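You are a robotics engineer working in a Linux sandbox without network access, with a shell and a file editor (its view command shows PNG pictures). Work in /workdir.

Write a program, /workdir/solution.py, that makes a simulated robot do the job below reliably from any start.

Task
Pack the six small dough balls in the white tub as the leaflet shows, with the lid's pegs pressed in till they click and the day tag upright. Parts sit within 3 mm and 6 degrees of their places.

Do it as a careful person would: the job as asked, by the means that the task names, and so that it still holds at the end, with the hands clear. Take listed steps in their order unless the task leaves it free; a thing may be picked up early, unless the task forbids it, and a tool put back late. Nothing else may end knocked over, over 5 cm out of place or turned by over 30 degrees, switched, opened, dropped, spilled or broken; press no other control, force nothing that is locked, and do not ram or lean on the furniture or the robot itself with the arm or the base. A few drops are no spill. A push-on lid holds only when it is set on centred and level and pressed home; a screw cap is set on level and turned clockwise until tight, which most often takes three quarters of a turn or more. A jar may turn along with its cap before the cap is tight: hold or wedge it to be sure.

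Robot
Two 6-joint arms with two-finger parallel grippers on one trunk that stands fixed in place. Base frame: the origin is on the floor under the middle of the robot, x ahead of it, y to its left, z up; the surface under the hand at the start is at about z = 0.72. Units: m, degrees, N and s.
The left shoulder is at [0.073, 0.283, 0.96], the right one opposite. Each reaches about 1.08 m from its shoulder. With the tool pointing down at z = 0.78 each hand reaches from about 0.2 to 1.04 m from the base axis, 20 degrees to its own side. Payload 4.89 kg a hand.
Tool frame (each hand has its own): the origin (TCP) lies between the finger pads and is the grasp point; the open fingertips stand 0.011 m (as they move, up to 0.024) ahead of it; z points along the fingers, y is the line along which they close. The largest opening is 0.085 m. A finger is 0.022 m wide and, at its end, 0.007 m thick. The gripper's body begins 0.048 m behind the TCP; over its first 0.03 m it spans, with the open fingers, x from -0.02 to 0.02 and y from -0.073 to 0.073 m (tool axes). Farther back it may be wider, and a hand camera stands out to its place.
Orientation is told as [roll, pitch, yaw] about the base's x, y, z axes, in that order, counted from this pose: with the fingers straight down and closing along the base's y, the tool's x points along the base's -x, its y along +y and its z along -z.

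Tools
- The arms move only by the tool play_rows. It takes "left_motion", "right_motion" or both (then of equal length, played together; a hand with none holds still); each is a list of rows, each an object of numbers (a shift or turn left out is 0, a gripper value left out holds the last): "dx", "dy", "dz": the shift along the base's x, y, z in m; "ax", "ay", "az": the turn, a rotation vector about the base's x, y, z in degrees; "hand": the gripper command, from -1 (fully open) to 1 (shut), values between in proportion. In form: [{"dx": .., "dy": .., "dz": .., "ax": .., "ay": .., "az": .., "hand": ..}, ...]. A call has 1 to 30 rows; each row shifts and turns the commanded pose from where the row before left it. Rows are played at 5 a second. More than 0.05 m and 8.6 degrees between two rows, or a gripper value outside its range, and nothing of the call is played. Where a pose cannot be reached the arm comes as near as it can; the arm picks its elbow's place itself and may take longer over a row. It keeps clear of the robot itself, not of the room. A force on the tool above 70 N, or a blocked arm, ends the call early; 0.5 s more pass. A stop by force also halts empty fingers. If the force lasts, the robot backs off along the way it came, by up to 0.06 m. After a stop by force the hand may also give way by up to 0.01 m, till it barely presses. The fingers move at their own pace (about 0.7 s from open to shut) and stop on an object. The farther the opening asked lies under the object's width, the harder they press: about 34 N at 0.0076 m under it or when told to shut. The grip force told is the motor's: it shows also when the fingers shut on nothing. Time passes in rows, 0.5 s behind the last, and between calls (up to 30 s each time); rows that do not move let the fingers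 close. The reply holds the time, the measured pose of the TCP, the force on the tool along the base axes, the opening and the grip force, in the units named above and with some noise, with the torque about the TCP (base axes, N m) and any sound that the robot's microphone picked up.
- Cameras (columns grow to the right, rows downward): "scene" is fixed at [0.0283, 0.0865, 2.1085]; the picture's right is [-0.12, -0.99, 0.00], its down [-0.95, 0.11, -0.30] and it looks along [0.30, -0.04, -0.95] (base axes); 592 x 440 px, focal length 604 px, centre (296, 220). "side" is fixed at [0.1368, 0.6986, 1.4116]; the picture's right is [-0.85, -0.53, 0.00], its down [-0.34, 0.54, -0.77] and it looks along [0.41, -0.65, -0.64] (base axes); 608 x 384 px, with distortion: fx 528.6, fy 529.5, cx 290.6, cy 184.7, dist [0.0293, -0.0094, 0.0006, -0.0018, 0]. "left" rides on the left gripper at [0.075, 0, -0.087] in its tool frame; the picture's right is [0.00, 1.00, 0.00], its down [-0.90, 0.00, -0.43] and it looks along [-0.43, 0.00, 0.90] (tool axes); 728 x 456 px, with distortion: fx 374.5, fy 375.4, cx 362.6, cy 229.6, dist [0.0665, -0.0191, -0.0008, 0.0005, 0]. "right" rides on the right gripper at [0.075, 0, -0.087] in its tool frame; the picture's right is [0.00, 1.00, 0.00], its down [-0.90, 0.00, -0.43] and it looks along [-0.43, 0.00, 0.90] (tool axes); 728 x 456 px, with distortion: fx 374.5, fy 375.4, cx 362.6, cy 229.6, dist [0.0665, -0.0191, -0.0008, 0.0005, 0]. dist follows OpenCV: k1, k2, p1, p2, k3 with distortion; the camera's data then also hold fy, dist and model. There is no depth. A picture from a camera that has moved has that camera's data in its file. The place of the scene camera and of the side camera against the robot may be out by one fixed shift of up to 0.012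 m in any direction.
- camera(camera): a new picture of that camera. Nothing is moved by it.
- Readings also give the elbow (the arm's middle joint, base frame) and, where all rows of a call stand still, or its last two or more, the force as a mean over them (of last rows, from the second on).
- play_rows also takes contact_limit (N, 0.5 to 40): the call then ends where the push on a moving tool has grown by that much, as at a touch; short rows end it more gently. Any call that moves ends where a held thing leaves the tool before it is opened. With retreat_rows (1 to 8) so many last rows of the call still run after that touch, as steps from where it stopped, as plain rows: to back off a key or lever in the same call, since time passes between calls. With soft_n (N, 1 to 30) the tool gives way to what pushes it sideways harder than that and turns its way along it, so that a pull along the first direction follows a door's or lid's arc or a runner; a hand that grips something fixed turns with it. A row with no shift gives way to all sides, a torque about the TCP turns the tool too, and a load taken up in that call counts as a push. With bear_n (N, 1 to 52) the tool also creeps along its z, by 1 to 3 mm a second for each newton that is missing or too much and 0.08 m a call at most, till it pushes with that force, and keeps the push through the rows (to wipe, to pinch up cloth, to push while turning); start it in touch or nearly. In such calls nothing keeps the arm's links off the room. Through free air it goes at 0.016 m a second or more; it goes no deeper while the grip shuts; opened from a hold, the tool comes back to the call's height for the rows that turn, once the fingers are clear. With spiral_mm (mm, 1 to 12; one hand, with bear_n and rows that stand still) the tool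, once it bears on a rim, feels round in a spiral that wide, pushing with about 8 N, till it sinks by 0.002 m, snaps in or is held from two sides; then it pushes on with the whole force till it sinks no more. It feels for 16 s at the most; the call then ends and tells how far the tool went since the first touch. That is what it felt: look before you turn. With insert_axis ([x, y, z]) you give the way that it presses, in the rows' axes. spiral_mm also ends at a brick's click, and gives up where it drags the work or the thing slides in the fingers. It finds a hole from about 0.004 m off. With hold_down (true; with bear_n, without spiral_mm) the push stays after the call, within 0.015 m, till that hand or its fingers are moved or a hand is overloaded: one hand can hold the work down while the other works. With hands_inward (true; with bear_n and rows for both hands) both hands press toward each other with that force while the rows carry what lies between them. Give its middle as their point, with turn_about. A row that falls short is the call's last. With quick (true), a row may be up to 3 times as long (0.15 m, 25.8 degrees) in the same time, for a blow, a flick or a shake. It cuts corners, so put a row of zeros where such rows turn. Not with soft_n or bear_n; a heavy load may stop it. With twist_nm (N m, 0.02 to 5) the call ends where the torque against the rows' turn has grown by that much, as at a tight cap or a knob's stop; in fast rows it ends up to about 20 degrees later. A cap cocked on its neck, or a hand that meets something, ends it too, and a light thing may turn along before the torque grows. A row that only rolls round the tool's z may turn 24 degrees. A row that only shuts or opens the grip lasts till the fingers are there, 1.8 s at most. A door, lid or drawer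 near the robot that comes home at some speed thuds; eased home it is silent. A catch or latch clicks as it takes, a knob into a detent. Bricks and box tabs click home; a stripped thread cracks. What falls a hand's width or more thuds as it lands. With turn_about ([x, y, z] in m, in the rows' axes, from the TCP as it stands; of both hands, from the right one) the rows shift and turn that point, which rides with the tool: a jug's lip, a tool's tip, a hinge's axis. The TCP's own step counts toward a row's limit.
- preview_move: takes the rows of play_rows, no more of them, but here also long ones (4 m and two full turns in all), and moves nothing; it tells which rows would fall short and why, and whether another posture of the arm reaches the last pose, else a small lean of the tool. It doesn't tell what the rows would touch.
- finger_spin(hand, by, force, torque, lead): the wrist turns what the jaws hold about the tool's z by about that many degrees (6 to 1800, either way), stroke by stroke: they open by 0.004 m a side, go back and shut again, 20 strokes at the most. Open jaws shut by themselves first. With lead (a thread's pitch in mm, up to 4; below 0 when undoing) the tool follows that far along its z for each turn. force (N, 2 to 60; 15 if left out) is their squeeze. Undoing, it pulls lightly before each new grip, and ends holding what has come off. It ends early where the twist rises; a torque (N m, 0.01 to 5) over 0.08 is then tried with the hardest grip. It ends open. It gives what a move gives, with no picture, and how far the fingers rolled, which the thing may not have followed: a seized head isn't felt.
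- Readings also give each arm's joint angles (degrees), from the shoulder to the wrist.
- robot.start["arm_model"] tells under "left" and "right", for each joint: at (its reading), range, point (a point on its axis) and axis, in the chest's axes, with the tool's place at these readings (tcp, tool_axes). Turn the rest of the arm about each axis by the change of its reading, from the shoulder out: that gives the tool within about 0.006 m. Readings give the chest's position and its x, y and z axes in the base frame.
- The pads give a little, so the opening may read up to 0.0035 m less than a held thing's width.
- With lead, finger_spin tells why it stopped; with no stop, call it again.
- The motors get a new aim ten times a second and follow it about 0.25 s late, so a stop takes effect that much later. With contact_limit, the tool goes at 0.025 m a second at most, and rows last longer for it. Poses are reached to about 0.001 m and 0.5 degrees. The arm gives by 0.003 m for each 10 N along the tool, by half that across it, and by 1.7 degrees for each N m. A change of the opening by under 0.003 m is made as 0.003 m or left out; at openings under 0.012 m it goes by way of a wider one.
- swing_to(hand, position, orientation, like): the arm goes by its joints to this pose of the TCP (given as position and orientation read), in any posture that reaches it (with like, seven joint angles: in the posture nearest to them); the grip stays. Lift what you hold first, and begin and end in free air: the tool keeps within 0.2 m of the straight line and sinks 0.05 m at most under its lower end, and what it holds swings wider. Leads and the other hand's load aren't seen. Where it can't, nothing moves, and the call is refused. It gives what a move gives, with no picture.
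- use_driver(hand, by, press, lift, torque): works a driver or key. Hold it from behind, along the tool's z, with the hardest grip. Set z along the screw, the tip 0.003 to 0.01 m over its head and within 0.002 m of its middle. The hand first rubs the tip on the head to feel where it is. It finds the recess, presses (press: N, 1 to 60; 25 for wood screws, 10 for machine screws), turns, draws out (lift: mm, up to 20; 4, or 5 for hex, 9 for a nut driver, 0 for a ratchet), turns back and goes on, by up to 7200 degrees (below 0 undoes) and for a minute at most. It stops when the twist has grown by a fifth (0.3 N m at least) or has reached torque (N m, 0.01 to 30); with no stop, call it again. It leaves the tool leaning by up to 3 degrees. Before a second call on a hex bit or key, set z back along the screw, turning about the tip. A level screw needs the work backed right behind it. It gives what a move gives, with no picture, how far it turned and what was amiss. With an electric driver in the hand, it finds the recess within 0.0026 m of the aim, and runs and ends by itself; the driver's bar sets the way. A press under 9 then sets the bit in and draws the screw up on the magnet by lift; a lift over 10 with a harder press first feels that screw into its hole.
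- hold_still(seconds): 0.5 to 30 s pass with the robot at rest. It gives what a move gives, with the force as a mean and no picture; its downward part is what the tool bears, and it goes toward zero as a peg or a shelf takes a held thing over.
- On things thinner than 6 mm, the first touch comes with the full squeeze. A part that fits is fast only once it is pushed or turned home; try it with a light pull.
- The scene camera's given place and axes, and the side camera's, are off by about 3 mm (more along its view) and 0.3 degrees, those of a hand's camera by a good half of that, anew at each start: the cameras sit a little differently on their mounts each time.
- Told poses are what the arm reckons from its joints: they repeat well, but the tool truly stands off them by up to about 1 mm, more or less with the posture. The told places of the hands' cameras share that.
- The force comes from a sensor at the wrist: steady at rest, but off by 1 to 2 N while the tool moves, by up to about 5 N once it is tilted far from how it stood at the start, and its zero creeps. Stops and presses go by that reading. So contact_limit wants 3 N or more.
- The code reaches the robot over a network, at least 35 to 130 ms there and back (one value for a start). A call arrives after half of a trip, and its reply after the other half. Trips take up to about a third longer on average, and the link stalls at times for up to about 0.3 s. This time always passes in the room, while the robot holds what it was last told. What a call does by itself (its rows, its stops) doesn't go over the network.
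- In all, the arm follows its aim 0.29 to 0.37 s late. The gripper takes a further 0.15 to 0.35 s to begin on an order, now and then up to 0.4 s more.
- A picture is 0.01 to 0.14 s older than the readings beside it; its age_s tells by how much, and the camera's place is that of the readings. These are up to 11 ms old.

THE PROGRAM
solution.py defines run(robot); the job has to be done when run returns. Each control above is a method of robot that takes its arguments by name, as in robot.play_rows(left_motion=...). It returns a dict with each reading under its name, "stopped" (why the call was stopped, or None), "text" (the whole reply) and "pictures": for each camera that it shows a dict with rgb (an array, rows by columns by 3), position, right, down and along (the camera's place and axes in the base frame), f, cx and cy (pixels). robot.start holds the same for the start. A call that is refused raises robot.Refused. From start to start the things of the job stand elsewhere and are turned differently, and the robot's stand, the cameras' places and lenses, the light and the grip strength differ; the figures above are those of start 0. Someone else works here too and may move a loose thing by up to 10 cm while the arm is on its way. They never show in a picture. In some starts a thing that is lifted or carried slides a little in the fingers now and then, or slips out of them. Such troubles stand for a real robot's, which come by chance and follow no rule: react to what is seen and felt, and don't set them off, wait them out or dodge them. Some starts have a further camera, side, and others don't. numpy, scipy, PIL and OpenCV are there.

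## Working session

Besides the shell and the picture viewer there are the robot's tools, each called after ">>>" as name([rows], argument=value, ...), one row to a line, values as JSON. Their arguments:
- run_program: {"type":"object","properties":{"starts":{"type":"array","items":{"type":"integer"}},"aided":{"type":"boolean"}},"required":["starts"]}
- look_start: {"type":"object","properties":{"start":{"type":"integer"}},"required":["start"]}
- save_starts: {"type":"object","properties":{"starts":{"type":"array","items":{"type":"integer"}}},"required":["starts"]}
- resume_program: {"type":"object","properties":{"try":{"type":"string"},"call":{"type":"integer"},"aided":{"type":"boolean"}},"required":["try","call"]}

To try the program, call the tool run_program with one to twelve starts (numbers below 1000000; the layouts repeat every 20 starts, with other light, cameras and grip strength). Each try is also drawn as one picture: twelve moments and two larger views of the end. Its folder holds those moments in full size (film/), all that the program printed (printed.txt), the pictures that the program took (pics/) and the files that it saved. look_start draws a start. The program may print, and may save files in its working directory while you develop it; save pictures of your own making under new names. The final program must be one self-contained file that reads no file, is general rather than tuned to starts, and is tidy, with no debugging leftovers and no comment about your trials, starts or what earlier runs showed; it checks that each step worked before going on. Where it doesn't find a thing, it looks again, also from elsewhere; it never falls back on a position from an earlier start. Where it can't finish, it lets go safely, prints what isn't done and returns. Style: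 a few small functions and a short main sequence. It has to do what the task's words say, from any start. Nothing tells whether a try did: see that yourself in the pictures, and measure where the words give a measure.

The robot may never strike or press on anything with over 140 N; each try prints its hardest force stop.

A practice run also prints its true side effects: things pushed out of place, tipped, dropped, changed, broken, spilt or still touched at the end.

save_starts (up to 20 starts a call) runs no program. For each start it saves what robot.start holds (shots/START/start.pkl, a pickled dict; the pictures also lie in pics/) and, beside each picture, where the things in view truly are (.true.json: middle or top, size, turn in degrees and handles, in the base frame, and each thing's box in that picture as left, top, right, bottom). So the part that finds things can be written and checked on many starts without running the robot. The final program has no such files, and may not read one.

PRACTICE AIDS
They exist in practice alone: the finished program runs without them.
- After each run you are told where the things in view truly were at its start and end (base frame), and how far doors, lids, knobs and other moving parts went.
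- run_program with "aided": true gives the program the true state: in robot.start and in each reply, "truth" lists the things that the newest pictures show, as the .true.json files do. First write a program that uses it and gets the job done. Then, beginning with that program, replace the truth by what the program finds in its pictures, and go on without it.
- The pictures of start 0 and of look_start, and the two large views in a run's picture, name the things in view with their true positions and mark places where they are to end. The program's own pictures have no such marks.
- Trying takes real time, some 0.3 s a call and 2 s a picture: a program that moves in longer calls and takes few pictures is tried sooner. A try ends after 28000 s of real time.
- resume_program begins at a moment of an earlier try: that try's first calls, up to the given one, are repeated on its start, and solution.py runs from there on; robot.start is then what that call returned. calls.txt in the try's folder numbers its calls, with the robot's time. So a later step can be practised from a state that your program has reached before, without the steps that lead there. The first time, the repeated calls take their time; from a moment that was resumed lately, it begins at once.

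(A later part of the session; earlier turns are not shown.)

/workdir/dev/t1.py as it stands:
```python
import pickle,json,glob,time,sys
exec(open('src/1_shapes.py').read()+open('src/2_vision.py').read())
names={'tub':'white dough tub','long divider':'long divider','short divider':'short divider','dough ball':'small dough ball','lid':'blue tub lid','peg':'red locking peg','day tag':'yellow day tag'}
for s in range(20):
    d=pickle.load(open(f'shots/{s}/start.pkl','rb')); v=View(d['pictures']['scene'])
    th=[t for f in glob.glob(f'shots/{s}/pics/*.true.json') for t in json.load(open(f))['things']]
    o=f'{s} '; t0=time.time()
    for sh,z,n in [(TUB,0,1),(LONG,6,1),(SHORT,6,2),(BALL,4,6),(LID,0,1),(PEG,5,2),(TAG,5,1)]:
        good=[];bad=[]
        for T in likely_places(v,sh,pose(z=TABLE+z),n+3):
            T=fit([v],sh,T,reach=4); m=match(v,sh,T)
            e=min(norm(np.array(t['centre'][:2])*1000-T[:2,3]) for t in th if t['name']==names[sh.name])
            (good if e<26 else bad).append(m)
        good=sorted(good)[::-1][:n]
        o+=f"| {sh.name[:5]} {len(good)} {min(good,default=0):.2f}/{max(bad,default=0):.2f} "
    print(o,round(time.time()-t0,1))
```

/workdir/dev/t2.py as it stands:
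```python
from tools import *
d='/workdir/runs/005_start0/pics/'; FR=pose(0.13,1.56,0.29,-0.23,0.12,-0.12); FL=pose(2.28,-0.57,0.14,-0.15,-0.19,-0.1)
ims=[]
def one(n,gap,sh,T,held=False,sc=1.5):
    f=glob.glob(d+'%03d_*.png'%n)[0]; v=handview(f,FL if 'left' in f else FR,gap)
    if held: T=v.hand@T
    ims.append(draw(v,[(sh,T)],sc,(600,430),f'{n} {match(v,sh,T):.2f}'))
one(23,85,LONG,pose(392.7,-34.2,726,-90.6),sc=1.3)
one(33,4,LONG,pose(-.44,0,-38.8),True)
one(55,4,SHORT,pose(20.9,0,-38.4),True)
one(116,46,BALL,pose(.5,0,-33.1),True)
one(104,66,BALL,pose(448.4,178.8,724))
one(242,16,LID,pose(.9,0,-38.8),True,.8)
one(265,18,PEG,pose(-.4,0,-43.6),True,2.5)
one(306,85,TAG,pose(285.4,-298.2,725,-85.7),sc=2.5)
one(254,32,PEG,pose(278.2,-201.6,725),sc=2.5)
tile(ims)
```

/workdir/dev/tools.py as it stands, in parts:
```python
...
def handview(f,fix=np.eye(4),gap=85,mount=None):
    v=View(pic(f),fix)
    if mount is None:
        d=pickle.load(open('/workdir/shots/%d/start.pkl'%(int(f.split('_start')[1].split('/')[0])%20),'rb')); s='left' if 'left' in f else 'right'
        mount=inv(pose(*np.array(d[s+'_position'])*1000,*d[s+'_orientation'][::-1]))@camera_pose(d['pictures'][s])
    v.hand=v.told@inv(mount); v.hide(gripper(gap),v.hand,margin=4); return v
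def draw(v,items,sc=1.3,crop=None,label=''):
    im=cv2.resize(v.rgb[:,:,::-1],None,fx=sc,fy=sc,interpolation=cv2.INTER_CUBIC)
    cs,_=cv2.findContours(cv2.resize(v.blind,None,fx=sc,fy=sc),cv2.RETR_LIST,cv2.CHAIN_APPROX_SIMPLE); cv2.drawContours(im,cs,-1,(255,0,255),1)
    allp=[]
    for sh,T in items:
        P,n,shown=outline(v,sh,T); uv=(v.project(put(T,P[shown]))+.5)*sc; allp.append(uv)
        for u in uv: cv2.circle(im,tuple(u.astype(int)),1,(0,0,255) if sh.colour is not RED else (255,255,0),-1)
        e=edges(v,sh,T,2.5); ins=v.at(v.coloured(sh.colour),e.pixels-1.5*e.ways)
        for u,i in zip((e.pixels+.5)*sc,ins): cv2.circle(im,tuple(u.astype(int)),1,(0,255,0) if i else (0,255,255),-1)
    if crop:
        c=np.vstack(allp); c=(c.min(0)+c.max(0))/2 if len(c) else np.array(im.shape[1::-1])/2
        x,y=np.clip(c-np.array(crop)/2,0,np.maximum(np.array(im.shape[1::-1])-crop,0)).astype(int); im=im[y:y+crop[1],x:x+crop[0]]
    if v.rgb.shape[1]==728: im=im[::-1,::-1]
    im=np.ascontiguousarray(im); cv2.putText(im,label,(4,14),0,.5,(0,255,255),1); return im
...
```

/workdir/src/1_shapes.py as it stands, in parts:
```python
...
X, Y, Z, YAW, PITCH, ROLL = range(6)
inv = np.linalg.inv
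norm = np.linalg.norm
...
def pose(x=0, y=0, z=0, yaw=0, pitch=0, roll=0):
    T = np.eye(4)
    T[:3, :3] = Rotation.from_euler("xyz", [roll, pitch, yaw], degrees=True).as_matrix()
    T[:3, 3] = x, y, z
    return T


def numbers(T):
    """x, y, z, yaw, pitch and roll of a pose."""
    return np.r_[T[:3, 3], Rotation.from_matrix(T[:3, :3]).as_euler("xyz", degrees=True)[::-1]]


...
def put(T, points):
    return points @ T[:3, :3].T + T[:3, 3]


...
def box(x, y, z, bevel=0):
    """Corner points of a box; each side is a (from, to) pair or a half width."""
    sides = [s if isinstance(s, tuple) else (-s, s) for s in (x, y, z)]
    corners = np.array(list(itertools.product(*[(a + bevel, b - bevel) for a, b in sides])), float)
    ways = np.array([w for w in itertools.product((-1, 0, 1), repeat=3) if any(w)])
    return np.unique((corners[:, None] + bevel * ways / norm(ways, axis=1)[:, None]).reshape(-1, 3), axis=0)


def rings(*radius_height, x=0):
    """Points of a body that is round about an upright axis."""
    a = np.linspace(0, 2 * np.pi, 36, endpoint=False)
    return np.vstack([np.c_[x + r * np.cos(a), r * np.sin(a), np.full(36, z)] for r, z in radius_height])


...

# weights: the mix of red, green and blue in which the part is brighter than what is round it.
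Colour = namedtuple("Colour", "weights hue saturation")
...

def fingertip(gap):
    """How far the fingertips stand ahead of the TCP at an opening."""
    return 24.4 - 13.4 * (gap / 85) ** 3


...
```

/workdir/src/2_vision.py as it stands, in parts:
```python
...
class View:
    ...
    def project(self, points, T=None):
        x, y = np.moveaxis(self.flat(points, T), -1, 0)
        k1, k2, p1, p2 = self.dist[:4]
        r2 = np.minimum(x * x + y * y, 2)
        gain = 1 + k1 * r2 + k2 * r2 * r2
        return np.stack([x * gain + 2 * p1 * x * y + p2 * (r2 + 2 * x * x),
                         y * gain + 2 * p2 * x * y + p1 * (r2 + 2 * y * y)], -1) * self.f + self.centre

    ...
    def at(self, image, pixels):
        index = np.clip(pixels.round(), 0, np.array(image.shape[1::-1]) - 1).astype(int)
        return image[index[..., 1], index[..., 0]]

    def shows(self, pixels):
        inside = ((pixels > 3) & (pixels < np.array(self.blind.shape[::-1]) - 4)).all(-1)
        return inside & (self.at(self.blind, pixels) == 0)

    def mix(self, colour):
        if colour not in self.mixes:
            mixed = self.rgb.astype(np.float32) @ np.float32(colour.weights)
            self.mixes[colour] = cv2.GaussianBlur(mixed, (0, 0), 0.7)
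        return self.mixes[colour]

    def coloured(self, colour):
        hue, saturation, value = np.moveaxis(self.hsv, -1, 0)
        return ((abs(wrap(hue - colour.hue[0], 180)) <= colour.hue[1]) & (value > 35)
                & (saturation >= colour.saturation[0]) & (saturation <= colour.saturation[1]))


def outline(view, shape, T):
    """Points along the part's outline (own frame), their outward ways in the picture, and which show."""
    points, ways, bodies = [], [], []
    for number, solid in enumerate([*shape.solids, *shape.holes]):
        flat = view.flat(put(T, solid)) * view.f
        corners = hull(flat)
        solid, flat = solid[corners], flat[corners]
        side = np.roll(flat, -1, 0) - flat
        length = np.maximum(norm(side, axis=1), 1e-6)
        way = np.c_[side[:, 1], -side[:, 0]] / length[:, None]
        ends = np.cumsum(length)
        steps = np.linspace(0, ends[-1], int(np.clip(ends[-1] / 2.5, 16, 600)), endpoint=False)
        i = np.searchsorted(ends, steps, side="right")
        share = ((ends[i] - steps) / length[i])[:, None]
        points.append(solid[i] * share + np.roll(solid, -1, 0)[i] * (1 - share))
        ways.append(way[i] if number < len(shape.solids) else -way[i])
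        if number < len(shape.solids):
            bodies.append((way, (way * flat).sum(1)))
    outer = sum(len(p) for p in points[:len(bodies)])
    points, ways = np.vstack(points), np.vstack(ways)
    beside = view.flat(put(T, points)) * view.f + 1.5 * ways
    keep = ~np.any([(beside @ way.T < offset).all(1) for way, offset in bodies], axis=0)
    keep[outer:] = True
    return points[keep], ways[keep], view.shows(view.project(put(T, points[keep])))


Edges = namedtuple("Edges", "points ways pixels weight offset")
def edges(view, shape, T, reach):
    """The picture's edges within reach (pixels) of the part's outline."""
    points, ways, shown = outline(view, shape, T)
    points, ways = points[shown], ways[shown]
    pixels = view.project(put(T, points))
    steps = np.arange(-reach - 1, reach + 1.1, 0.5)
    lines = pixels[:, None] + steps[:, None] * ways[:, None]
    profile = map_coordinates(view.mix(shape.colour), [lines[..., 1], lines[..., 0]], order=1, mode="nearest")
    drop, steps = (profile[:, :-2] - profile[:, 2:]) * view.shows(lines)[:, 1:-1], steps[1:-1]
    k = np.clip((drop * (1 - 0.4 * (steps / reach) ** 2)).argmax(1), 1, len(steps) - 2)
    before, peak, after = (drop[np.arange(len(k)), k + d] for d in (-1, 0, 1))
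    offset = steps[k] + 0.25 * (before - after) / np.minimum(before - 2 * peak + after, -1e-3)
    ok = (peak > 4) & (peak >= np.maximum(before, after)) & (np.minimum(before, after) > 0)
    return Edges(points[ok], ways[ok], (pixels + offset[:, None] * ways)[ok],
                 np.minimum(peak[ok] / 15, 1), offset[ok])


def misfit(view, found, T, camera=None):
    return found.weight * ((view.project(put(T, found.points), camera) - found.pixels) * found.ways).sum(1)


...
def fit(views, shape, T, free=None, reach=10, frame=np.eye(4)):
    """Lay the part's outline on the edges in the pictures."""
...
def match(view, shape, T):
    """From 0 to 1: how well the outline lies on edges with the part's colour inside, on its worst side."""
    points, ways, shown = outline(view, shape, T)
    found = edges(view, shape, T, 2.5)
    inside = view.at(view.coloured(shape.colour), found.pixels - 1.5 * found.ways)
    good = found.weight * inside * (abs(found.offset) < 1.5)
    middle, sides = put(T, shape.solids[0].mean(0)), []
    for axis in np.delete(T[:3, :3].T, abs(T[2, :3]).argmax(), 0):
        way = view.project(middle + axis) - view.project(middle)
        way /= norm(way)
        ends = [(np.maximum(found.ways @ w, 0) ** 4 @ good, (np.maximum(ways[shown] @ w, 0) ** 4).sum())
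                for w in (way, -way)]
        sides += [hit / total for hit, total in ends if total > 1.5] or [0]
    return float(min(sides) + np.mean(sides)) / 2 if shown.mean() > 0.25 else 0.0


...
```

View /workdir/runs/005_start0/film.png

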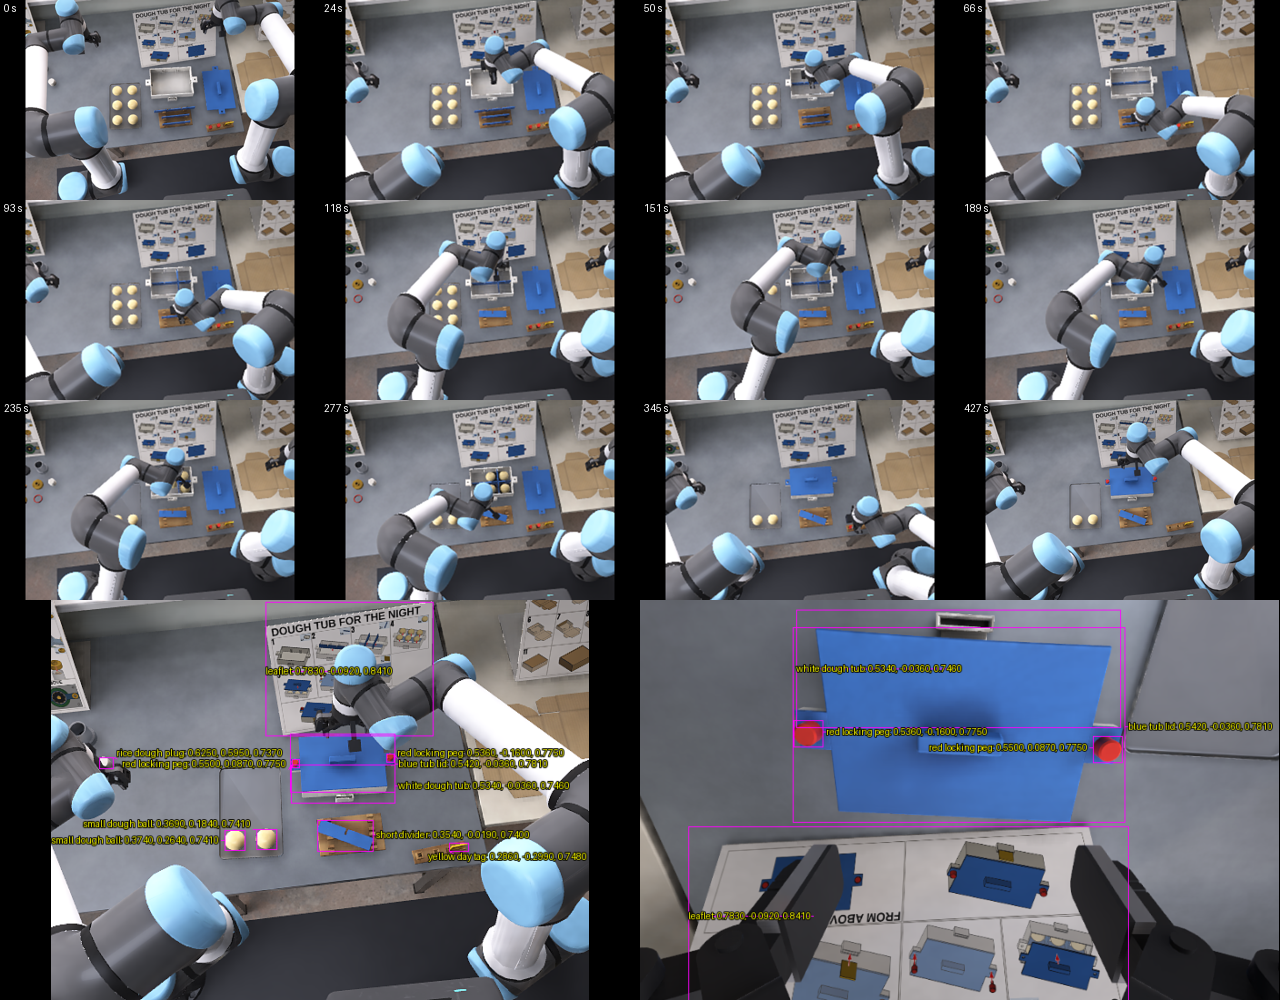

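View /workdir/pics/a.png

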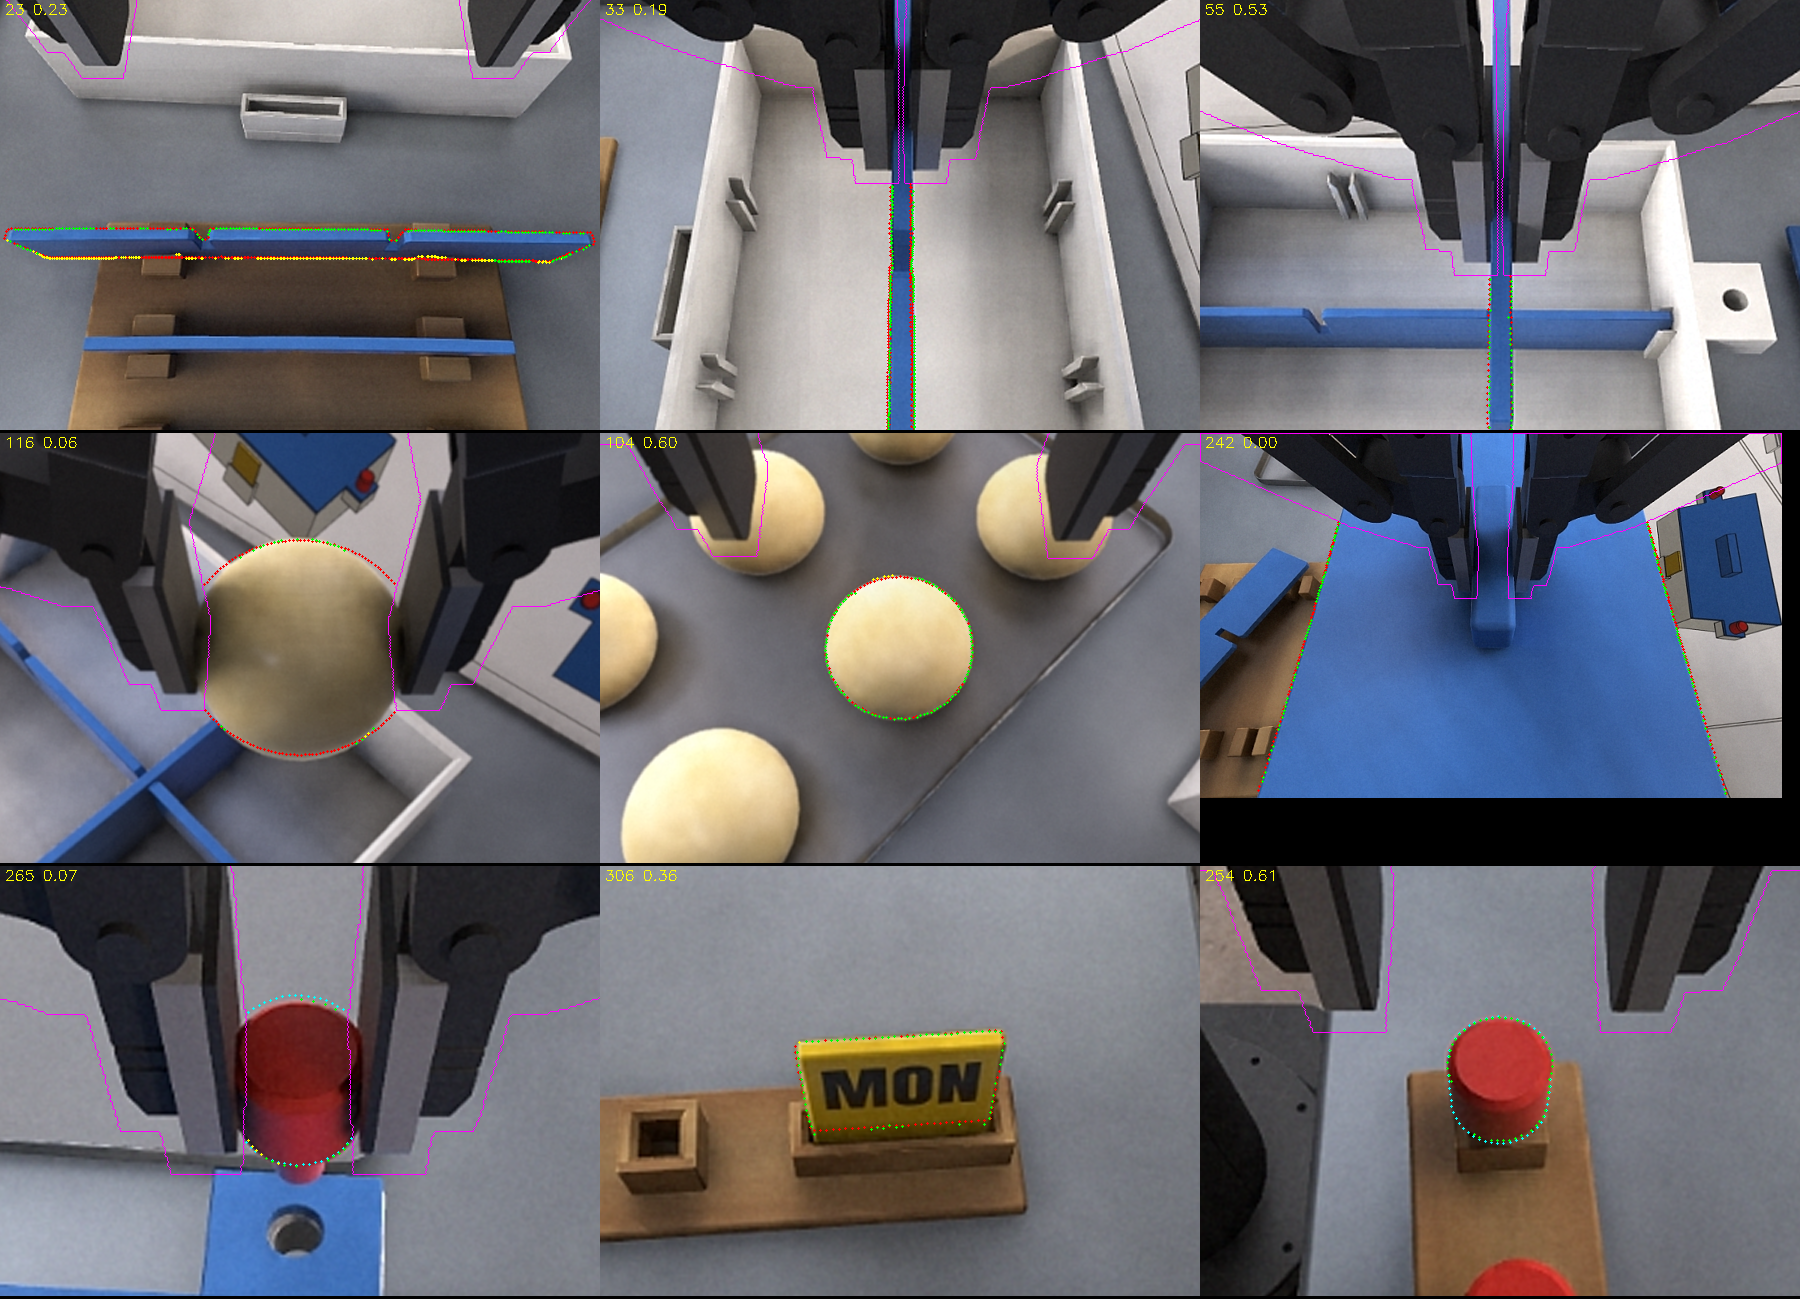

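```bash
cd /workdir; python - <<'E'
import re
s=open('src/1_shapes.py').read()
a=s.index('# weights: the mix'); b=s.index('def fingertip')
s=s[:a]+'''# weights: the mix of red, green and blue in which the part stands out from what is round it.
Colour = namedtuple("Colour", "weights hue saturation")
WHITE = Colour((1 / 3, 1 / 3, 1 / 3), (0, 180), (0, 70))
BLUE = Colour((-1, 0, 1), (108, 14), (105, 255))
RED = Colour((1, -1, 0), (0, 9), (120, 255))
YELLOW = Colour((0, 1, -1), (25, 8), (150, 255))
CREAM = Colour((1, 0, -1), (21, 11), (30, 175))

# solids and holes: convex sets of points. period: the turn after which it looks the same.
# sunk: the height up to which a socket hides it.
Shape = namedtuple("Shape", "name colour solids holes period sunk", defaults=((), 180, -1))
POCKET_Y, HOLE_X = -88.3, 124
POCKET = box(23.4, (POCKET_Y - 5.6, POCKET_Y + 5.6), (25, 25))
TUB = Shape("tub", WHITE, [box(111, 76, (52, 52)), box(136, 16, (52, 52)), POCKET],
            [rings((4.5, 52), x=x) for x in (-HOLE_X, HOLE_X)], 360)
LONG = Shape("long divider", BLUE, [box(x, 2, z, 0.5) for x, z in [
    (106.5, (0, 17)), (33.2, (0, 34)), ((38.8, 106.5), (0, 34)), ((-106.5, -38.8), (0, 34))]])
SHORT = Shape("short divider", BLUE, [box(x, 2, z, 0.5) for x, z in [
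    (71.5, (17, 34)), ((2.6, 71.5), (0, 34)), ((-71.5, -2.6), (0, 34))]])
BALL = Shape("dough ball", CREAM, [rings(*[(26 * np.sin(a), 17 - 17 * np.cos(a))
                                           for a in np.linspace(0, np.pi, 19)])], period=0)
LID = Shape("lid", BLUE, [box(111, 76, (7, 11), 1), box(136, 16, (7, 11)), box(35, 8, (11, 32), 1)])
PEG = Shape("peg", RED, [rings((9, 16), (9, 30.5), (8, 31.5)), rings((3, 0), (4.2, 2), (4.2, 16))], period=0)
TAG = Shape("day tag", YELLOW, [box(20, 2, (0, 46), 0.7)])


'''+s[b:]
open('src/1_shapes.py','w').write(s)
s=open('src/2_vision.py').read()
s=s.replace('''            mixed = self.rgb.astype(np.float32) @ np.float32(colour.weights)
            self.mixes[colour] = cv2.GaussianBlur(mixed, (0, 0), 0.7)
''','''            rgb, weights = cv2.GaussianBlur(self.rgb.astype(np.float32), (0, 0), 0.7), np.float32(colour.weights)
            self.mixes[colour] = rgb @ weights * (1 if colour is WHITE else 300 / (rgb @ abs(weights) + 60))
''')
s=s.replace('''    keep[outer:] = True
    return points[keep], ways[keep], view.shows(view.project(put(T, points[keep])))''','''    keep[outer:] = True
    keep &= points[:, 2] > shape.sunk
    return points[keep], ways[keep], view.shows(view.project(put(T, points[keep])))''')
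s=s.replace('''    steps = np.arange(-reach - 1, reach + 1.1, 0.5)''','''    steps = np.arange(-reach - 1.5, reach + 1.6, 0.5)''')
s=s.replace('''    drop, steps = (profile[:, :-2] - profile[:, 2:]) * view.shows(lines)[:, 1:-1], steps[1:-1]''','''    drop, steps = (profile[:, :-4] - profile[:, 4:]) * view.shows(lines)[:, 2:-2], steps[2:-2]''')
s=s.replace("ok = (peak > 4)","ok = (peak > 5)").replace("np.minimum(peak[ok] / 15, 1)","np.minimum(peak[ok] / 20, 1)")
s=s.replace('''    found = edges(view, shape, T, 2.5)
    inside = view.at(view.coloured(shape.colour), found.pixels - 1.5 * found.ways)
    good = found.weight * inside * (abs(found.offset) < 1.5)
    middle, sides = put(T, shape.solids[0].mean(0)), []
''','''    middle, sides = put(T, shape.solids[0].mean(0)), []
    slack = max(1.5, view.f[0] / norm(middle - view.T[:3, 3]))
    found = edges(view, shape, T, np.ceil(slack + 1))
    inside = view.at(view.coloured(shape.colour), found.pixels - slack * found.ways)
    good = found.weight * inside * (abs(found.offset) < slack)
''')
open('src/2_vision.py','w').write(s)
E
sed -i 's/one(306,85,TAG,/one(306,85,TAG._replace(sunk=17),/; s/one(254,32,PEG,/one(254,32,PEG._replace(sunk=15),/' dev/t2.py; cd dev; python t2.py; cd ..; sed -i "s/(PEG,5,2),(TAG,5,1)/(PEG._replace(sunk=15),5,2),(TAG._replace(sunk=17),5,1)/" dev/t1.py; python dev/t1.py
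```

```text
0 | tub 1 0.85/0.23 | long  1 0.86/0.17 | short 2 0.37/0.30 | dough 6 0.30/0.20 | lid 1 0.89/0.15 | peg 2 0.88/0.00 | day t 1 0.17/0.08  3.1
1 | tub 1 0.92/0.22 | long  1 0.45/0.24 | short 2 0.45/0.19 | dough 6 0.66/0.21 | lid 1 0.66/0.16 | peg 2 1.00/0.00 | day t 1 0.17/0.12  3.2
2 | tub 1 0.70/0.18 | long  1 0.75/0.22 | short 2 0.21/0.23 | dough 6 0.76/0.19 | lid 1 0.91/0.16 | peg 2 0.78/0.12 | day t 1 0.12/0.07  3.3
3 | tub 1 0.84/0.17 | long  1 0.45/0.13 | short 2 0.09/0.25 | dough 6 0.73/0.30 | lid 1 0.78/0.17 | peg 2 0.84/0.08 | day t 1 0.18/0.22  3.2
4 | tub 1 0.91/0.35 | long  1 0.46/0.32 | short 2 0.12/0.59 | dough 6 0.84/0.21 | lid 1 0.61/0.16 | peg 2 0.84/0.00 | day t 1 0.19/0.00  3.2
5 | tub 1 0.86/0.24 | long  1 0.56/0.20 | short 1 0.20/0.51 | dough 6 0.73/0.21 | lid 1 0.22/0.13 | peg 2 0.88/0.15 | day t 1 0.13/0.08  3.3
6 | tub 1 0.89/0.17 | long  1 0.20/0.12 | short 2 0.12/0.16 | dough 6 0.33/0.19 | lid 1 0.85/0.17 | peg 2 0.59/0.07 | day t 1 0.22/0.00  3.3
7 | tub 1 0.90/0.21 | long  1 0.56/0.29 | short 2 0.48/0.28 | dough 6 0.64/0.24 | lid 1 0.82/0.16 | peg 2 0.53/0.00 | day t 1 0.22/0.05  3.4
8 | tub 1 0.91/0.17 | long  1 0.51/0.25 | short 2 0.32/0.47 | dough 6 0.50/0.18 | lid 1 0.87/0.16 | peg 2 0.83/0.18 | day t 1 0.20/0.11  3.4
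9 | tub 1 0.71/0.26 | long  1 0.87/0.32 | short 2 0.26/0.49 | dough 6 0.43/0.11 | lid 1 0.96/0.22 | peg 2 0.62/0.00 | day t 1 0.14/0.00  3.2
10 | tub 1 0.93/0.26 | long  1 0.35/0.28 | short 2 0.12/0.38 | dough 6 0.28/0.20 | lid 1 0.85/0.18 | peg 2 0.84/0.00 | day t 1 0.21/0.08  3.3
11 | tub 1 0.86/0.17 | long  1 0.49/0.10 | short 2 0.12/0.18 | dough 6 0.57/0.18 | lid 1 0.85/0.17 | peg 2 0.89/0.11 | day t 1 0.17/0.11  3.3
12 | tub 1 0.93/0.18 | long  1 0.32/0.26 | short 1 0.27/0.35 | dough 6 0.61/0.15 | lid 1 0.91/0.18 | peg 2 0.34/0.03 | day t 1 0.12/0.10  3.3
13 | tub 1 0.89/0.24 | long  1 0.68/0.16 | short 1 0.20/0.33 | dough 6 0.75/0.30 | lid 1 0.84/0.16 | peg 2 0.82/0.14 | day t 1 0.22/0.44  3.4
14 | tub 1 0.88/0.17 | long  1 0.44/0.20 | short 2 0.39/0.27 | dough 6 0.72/0.29 | lid 1 0.70/0.16 | peg 2 0.73/0.00 | day t 1 0.41/0.02  3.2
15 | tub 1 0.89/0.16 | long  1 0.61/0.20 | short 2 0.39/0.30 | dough 6 0.79/0.27 | lid 1 0.67/0.15 | peg 2 0.88/0.12 | day t 1 0.22/0.07  3.3
16 | tub 1 0.91/0.17 | long  1 0.61/0.21 | short 2 0.22/0.26 | dough 6 0.73/0.18 | lid 1 0.87/0.18 | peg 2 0.73/0.10 | day t 1 0.21/0.09  3.2
17 | tub 1 0.27/0.17 | long  0 0.00/0.08 | short 0 0.00/0.11 | dough 4 0.48/0.12 | lid 1 0.19/0.09 | peg 2 0.66/0.00 | day t 1 0.25/0.06  3.3
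18 | tub 1 0.88/0.14 | long  1 0.47/0.00 | short 1 0.10/0.23 | dough 6 0.59/0.18 | lid 1 0.71/0.12 | peg 2 0.70/0.00 | day t 1 0.11/0.00  3.2
19 | tub 1 0.90/0.25 | long  1 0.32/0.29 | short 0 0.00/0.31 | dough 6 0.77/0.31 | lid 1 0.66/0.18 | peg 2 0.73/0.07 | day t 1 0.22/0.03  3.2
```

View /workdir/pics/a.png

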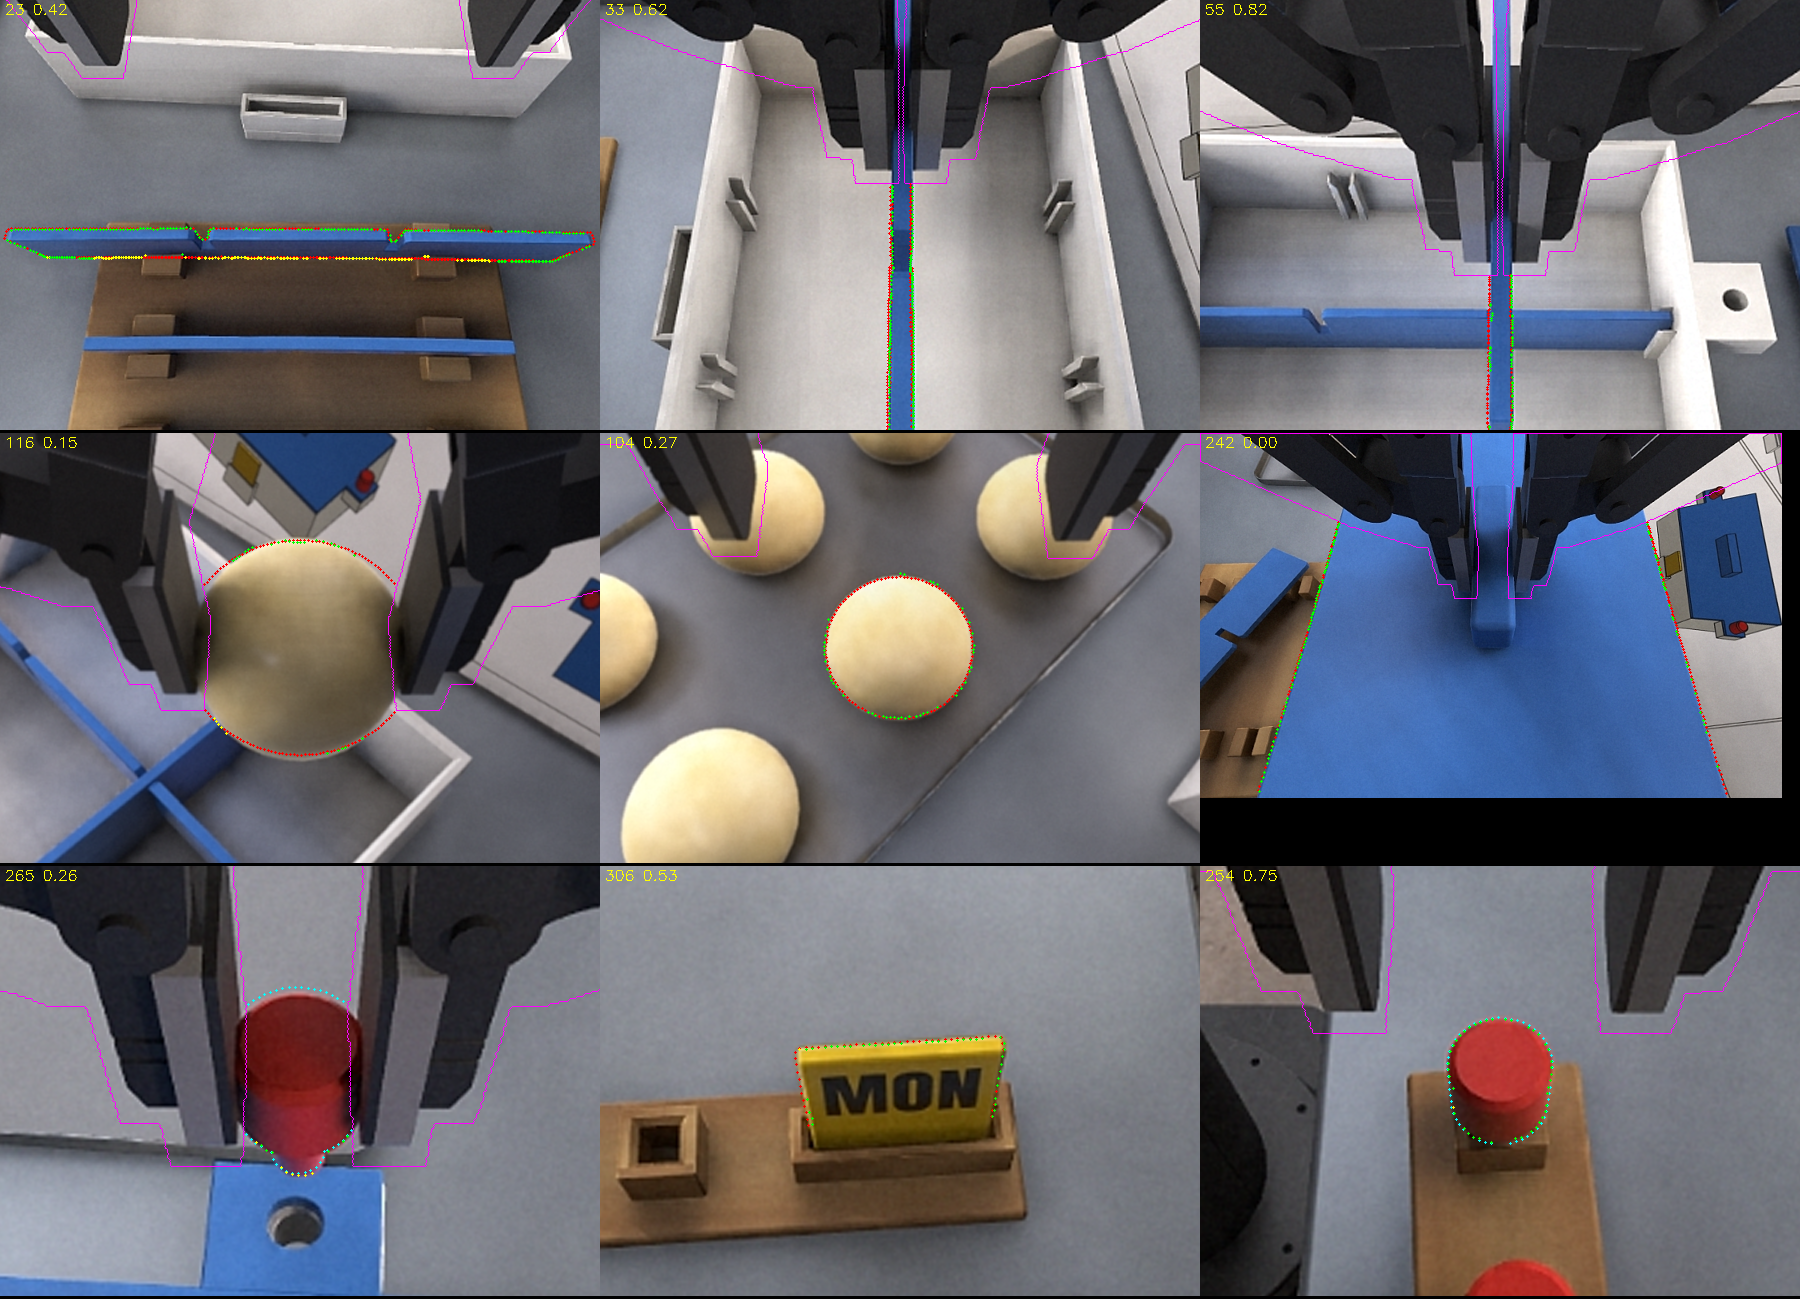

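```bash
cd /workdir/dev; cat > t3.py <<'E'
from tools import *
d='/workdir/runs/005_start0/pics/'; FR=pose(0.13,1.56,0.29,-0.23,0.12,-0.12); FL=pose(2.28,-0.57,0.14,-0.15,-0.19,-0.1)
def one(n,gap,sh,T,held=False,dirs=((1,0),(0,1),(0,-1))):
    f=glob.glob(d+'%03d_*.png'%n)[0]; v=handview(f,FL if 'left' in f else FR,gap)
    if held: T=v.hand@T
    P,w,s=outline(v,sh,T); P,w=P[s],w[s]; px=v.project(put(T,P)); st=np.arange(-7,7.1,1)
    for dd in dirs:
        k=w@np.array(dd)>0.93
        if not k.any(): continue
        L=px[k][:,None]+st[:,None]*w[k][:,None]
        pr=np.stack([map_coordinates(v.rgb[...,c].astype(float),[L[...,1],L[...,0]],order=1).mean(0) for c in range(3)])
        print(n,sh.name,dd,k.sum()); print(' L',(pr.T@[.299,.587,.114]).round().astype(int)); print(' C',(pr.T@sh.colour.weights).round().astype(int))
one(104,66,BALL,pose(448.4,178.8,724))
one(116,46,BALL,pose(.5,0,-33.1),True)
one(265,18,PEG,pose(-.4,0,-43.6),True)
one(254,32,PEG._replace(sunk=15),pose(278.2,-201.6,725))
one(23,85,LONG,pose(392.7,-34.2,726,-90.6))
one(55,4,SHORT,pose(20.9,0,-38.4),True)
one(306,85,TAG._replace(sunk=17),pose(285.4,-298.2,725,-85.7))
E
python t3.py
```

```text
104 dough ball (1, 0) 17
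 L [222 223 223 222 222 221 209 162 110  94  95  95  95  96  96]
 C [73 72 72 70 68 62 51 34 17  5  0 -1 -2 -2 -2]
104 dough ball (0, 1) 15
 L [240 241 241 242 242 242 234 196 128  92  91  91  91  92  92]
 C [41 39 38 37 37 36 34 28 19 11  6  4  3  3  2]
104 dough ball (0, -1) 14
 L [106 102  99  95  91  88  89  90  80  63  59  60  63  66  68]
 C [45 44 42 40 36 33 28 21 14  8  4  3  2  3  3]
116 dough ball (0, 1) 27
 L [206 208 211 215 220 225 226 213 186 161 152 151 151 150 148]
 C [71 71 70 68 65 59 50 38 27 17 12 10 10  9  9]
116 dough ball (0, -1) 22
 L [ 90  90  91  93  96 100 106 113 121 126 116  93  80  79  80]
 C [23 22 21 21 22 22 23 22 21 17 12  6  2 -1 -2]
265 peg (1, 0) 1
 L [68 67 65 62 59 58 63 73 86 89 88 89 88 84 82]
 C [93 87 80 72 64 56 46 35 22 12  4  0 -1 -2 -3]
265 peg (0, 1) 11
 L [ 55  55  53  58 112 147 146 145 146 146 146 147 147 147 147]
 C [73 73 78 83 74 44 15  3  0 -1  0  0 -1  0  0]
265 peg (0, -1) 3
 L [ 71  70  71  71  73  74  76  78  96 114 113 112 111 112 114]
 C [100  90  81  76  73  69  61  42   8 -26 -43 -48 -49 -49 -50]
254 peg (1, 0) 11
 L [ 67  64  63  59  47  42  47  77 109 108 108 108 108 108 108]
 C [94 89 83 76 67 60 50 36 24 19 17 17 17 18 18]
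254 peg (0, 1) 5
 L [ 95  94  96  97  95 104 117 136 137 137 136 136 137 136 137]
 C [130 131 131 133 135 131 103  52  13  -1  -4  -5  -5  -5  -4]
254 peg (0, -1) 4
 L [45 45 46 46 46 47 49 52 51 46 49 48 47 47 47]
 C [56 55 54 54 53 49 39 28 22 22 23 24 24 24 23]
23 long divider (1, 0) 6
 L [106 108 109 119 128 123 122 110  99  99  98  98  97  97  96]
 C [118 119 121 122 114  93  65  34   8  -6 -10 -11 -11  -8  -5]
23 long divider (0, 1) 169
 L [110 108 107 107 106 106 109  99  96  98 102 103 103 102 103]
 C [118 123 123 122 119 105  69  21 -14 -27 -28 -21  -9   3   9]
23 long divider (0, -1) 293
 L [62 59 57 56 53 53 56 57 67 69 69 69 69 69 70]
 C [ 44  42  38  35  31  26  18   6  -8 -18 -22 -23 -23 -23 -23]
55 short divider (1, 0) 90
 L [100 101 101 101 102 107 138 167 169 168 168 168 168 167 167]
 C [107 107 107 108 109 101  77  43  23  16  16  16  16  16  16]
55 short divider (0, -1) 4
 L [107 107 107 108 110 109 107 141 183 183 178 178 178 178 176]
 C [ 82  82  82  82  81  78  64  38  11  -4  -9 -10 -10 -10 -10]
306 day tag (1, 0) 11
 L [102 101 101 100 100 125 150 119 110 112 124 129 130 129 124]
 C [71 75 77 79 82 82 67 41 22 16 16 17 18 18 18]
306 day tag (0, 1) 32
 L [103 130 172 186 184 184 195 168 134 136 138 139 139 140 141]
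 C [ 87 107 126 138 141 134 108  62  20  -1  -6  -6  -6  -6  -6]
```

```bash
cd /workdir; python - <<'E'
s=open('src/2_vision.py').read()
s=s.replace('''            rgb, weights = cv2.GaussianBlur(self.rgb.astype(np.float32), (0, 0), 0.7), np.float32(colour.weights)
            self.mixes[colour] = rgb @ weights * (1 if colour is WHITE else 300 / (rgb @ abs(weights) + 60))
''','''            mixed = self.rgb.astype(np.float32) @ np.float32(colour.weights)
            self.mixes[colour] = cv2.GaussianBlur(mixed, (0, 0), 0.7)
''')
a=s.index('    ok = (peak > 5)'); b=s.index('def misfit')
s=s[:a]+'''    weight = np.minimum(peak / (0.1 * view.at(view.hsv, pixels)[:, 2] + 2), 1)
    ok = (weight > 0.3) & (peak >= np.maximum(before, after)) & (np.minimum(before, after) > 0)
    return Edges(points[ok], ways[ok], (pixels + offset[:, None] * ways)[ok], weight[ok], offset[ok])


'''+s[b:]
s=s.replace('''    inside = view.at(view.coloured(shape.colour), found.pixels - slack * found.ways)
''','''    inside = view.at(view.coloured(shape.colour), found.pixels - np.c_[[1.5, 3, 5]][:, None] * found.ways).any(0)
''')
open('src/2_vision.py','w').write(s)
s=open('dev/tools.py').read()
s=s.replace("ins=v.at(v.coloured(sh.colour),e.pixels-1.5*e.ways)","ins=v.at(v.coloured(sh.colour),e.pixels-np.c_[[1.5,3,5]][:,None]*e.ways).any(0)")
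open('dev/tools.py','w').write(s)
s=open('dev/t2.py').read()
s=s.replace("    ims.append(","    P=fit([v],sh,T,(X,Z,PITCH) if held and sh is not BALL else (X,Y,Z) if held else None,reach=6); print(n,sh.name,numbers(inv(T)@P),round(match(v,sh,T),2),round(match(v,sh,P),2)); T=P\n    ims.append(")
open('dev/t2.py','w').write(s)
E
cd dev; python t2.py; cd ..; python dev/t1.py | cut -c1-170 | head -8
```

```text
23 long divider [ 0.11 -0.27  0.   -0.02  0.    0.  ] 0.4 0.59
33 long divider [-7.06 -0.    7.21 -0.    3.84  0.  ] 0.22 0.21
55 short divider [ 0.99  0.   -3.46  0.   -1.78  0.  ] 0.83 0.87
116 dough ball [-2.23 -0.53  1.94  0.    0.    0.  ] 0.23 0.2
104 dough ball [-0.09 -0.03  0.    0.    0.    0.  ] 0.72 0.65
242 lid [-2.69  0.   -0.44 -0.   -0.03  0.  ] 0.0 0.0
265 peg [ 0.94  0.   -3.01  0.    1.62 -0.  ] 0.36 0.41
306 day tag [ 0.06 -0.05  0.   -0.06  0.    0.  ] 0.78 0.88
254 peg [-0.08 -0.05  0.    0.    0.    0.  ] 0.72 0.72
0 | tub 1 0.85/0.24 | long  1 0.58/0.17 | short 2 0.47/0.32 | dough 6 0.59/0.17 | lid 1 0.81/0.16 | peg 2 0.61/0.00 | day t 1 0.22/0.19  3.1
1 | tub 1 0.92/0.23 | long  1 0.18/0.16 | short 2 0.26/0.29 | dough 6 0.49/0.29 | lid 1 0.48/0.18 | peg 2 0.37/0.00 | day t 1 0.11/0.13  3.0
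2 | tub 1 0.69/0.18 | long  1 0.88/0.28 | short 2 0.28/0.30 | dough 6 0.82/0.32 | lid 1 0.94/0.16 | peg 2 0.28/0.12 | day t 1 0.28/0.08  3.1
3 | tub 1 0.88/0.17 | long  1 0.52/0.13 | short 2 0.29/0.28 | dough 6 0.77/0.29 | lid 1 0.77/0.20 | peg 2 0.31/0.08 | day t 1 0.21/0.26  3.1
4 | tub 1 0.91/0.38 | long  1 0.49/0.31 | short 2 0.13/0.54 | dough 6 0.62/0.21 | lid 1 0.56/0.15 | peg 2 0.50/0.00 | day t 1 0.25/0.00  3.0
5 | tub 1 0.86/0.22 | long  1 0.50/0.24 | short 1 0.59/0.56 | dough 6 0.76/0.25 | lid 1 0.20/0.13 | peg 2 0.54/0.09 | day t 1 0.22/0.22  3.0
6 | tub 1 0.85/0.18 | long  1 0.22/0.18 | short 2 0.24/0.22 | dough 6 0.36/0.19 | lid 1 0.87/0.18 | peg 2 0.28/0.08 | day t 1 0.17/0.00  2.8
7 | tub 1 0.86/0.20 | long  1 0.44/0.10 | short 2 0.27/0.31 | dough 6 0.78/0.21 | lid 1 0.55/0.13 | peg 2 0.36/0.00 | day t 1 0.92/0.05  2.9
```

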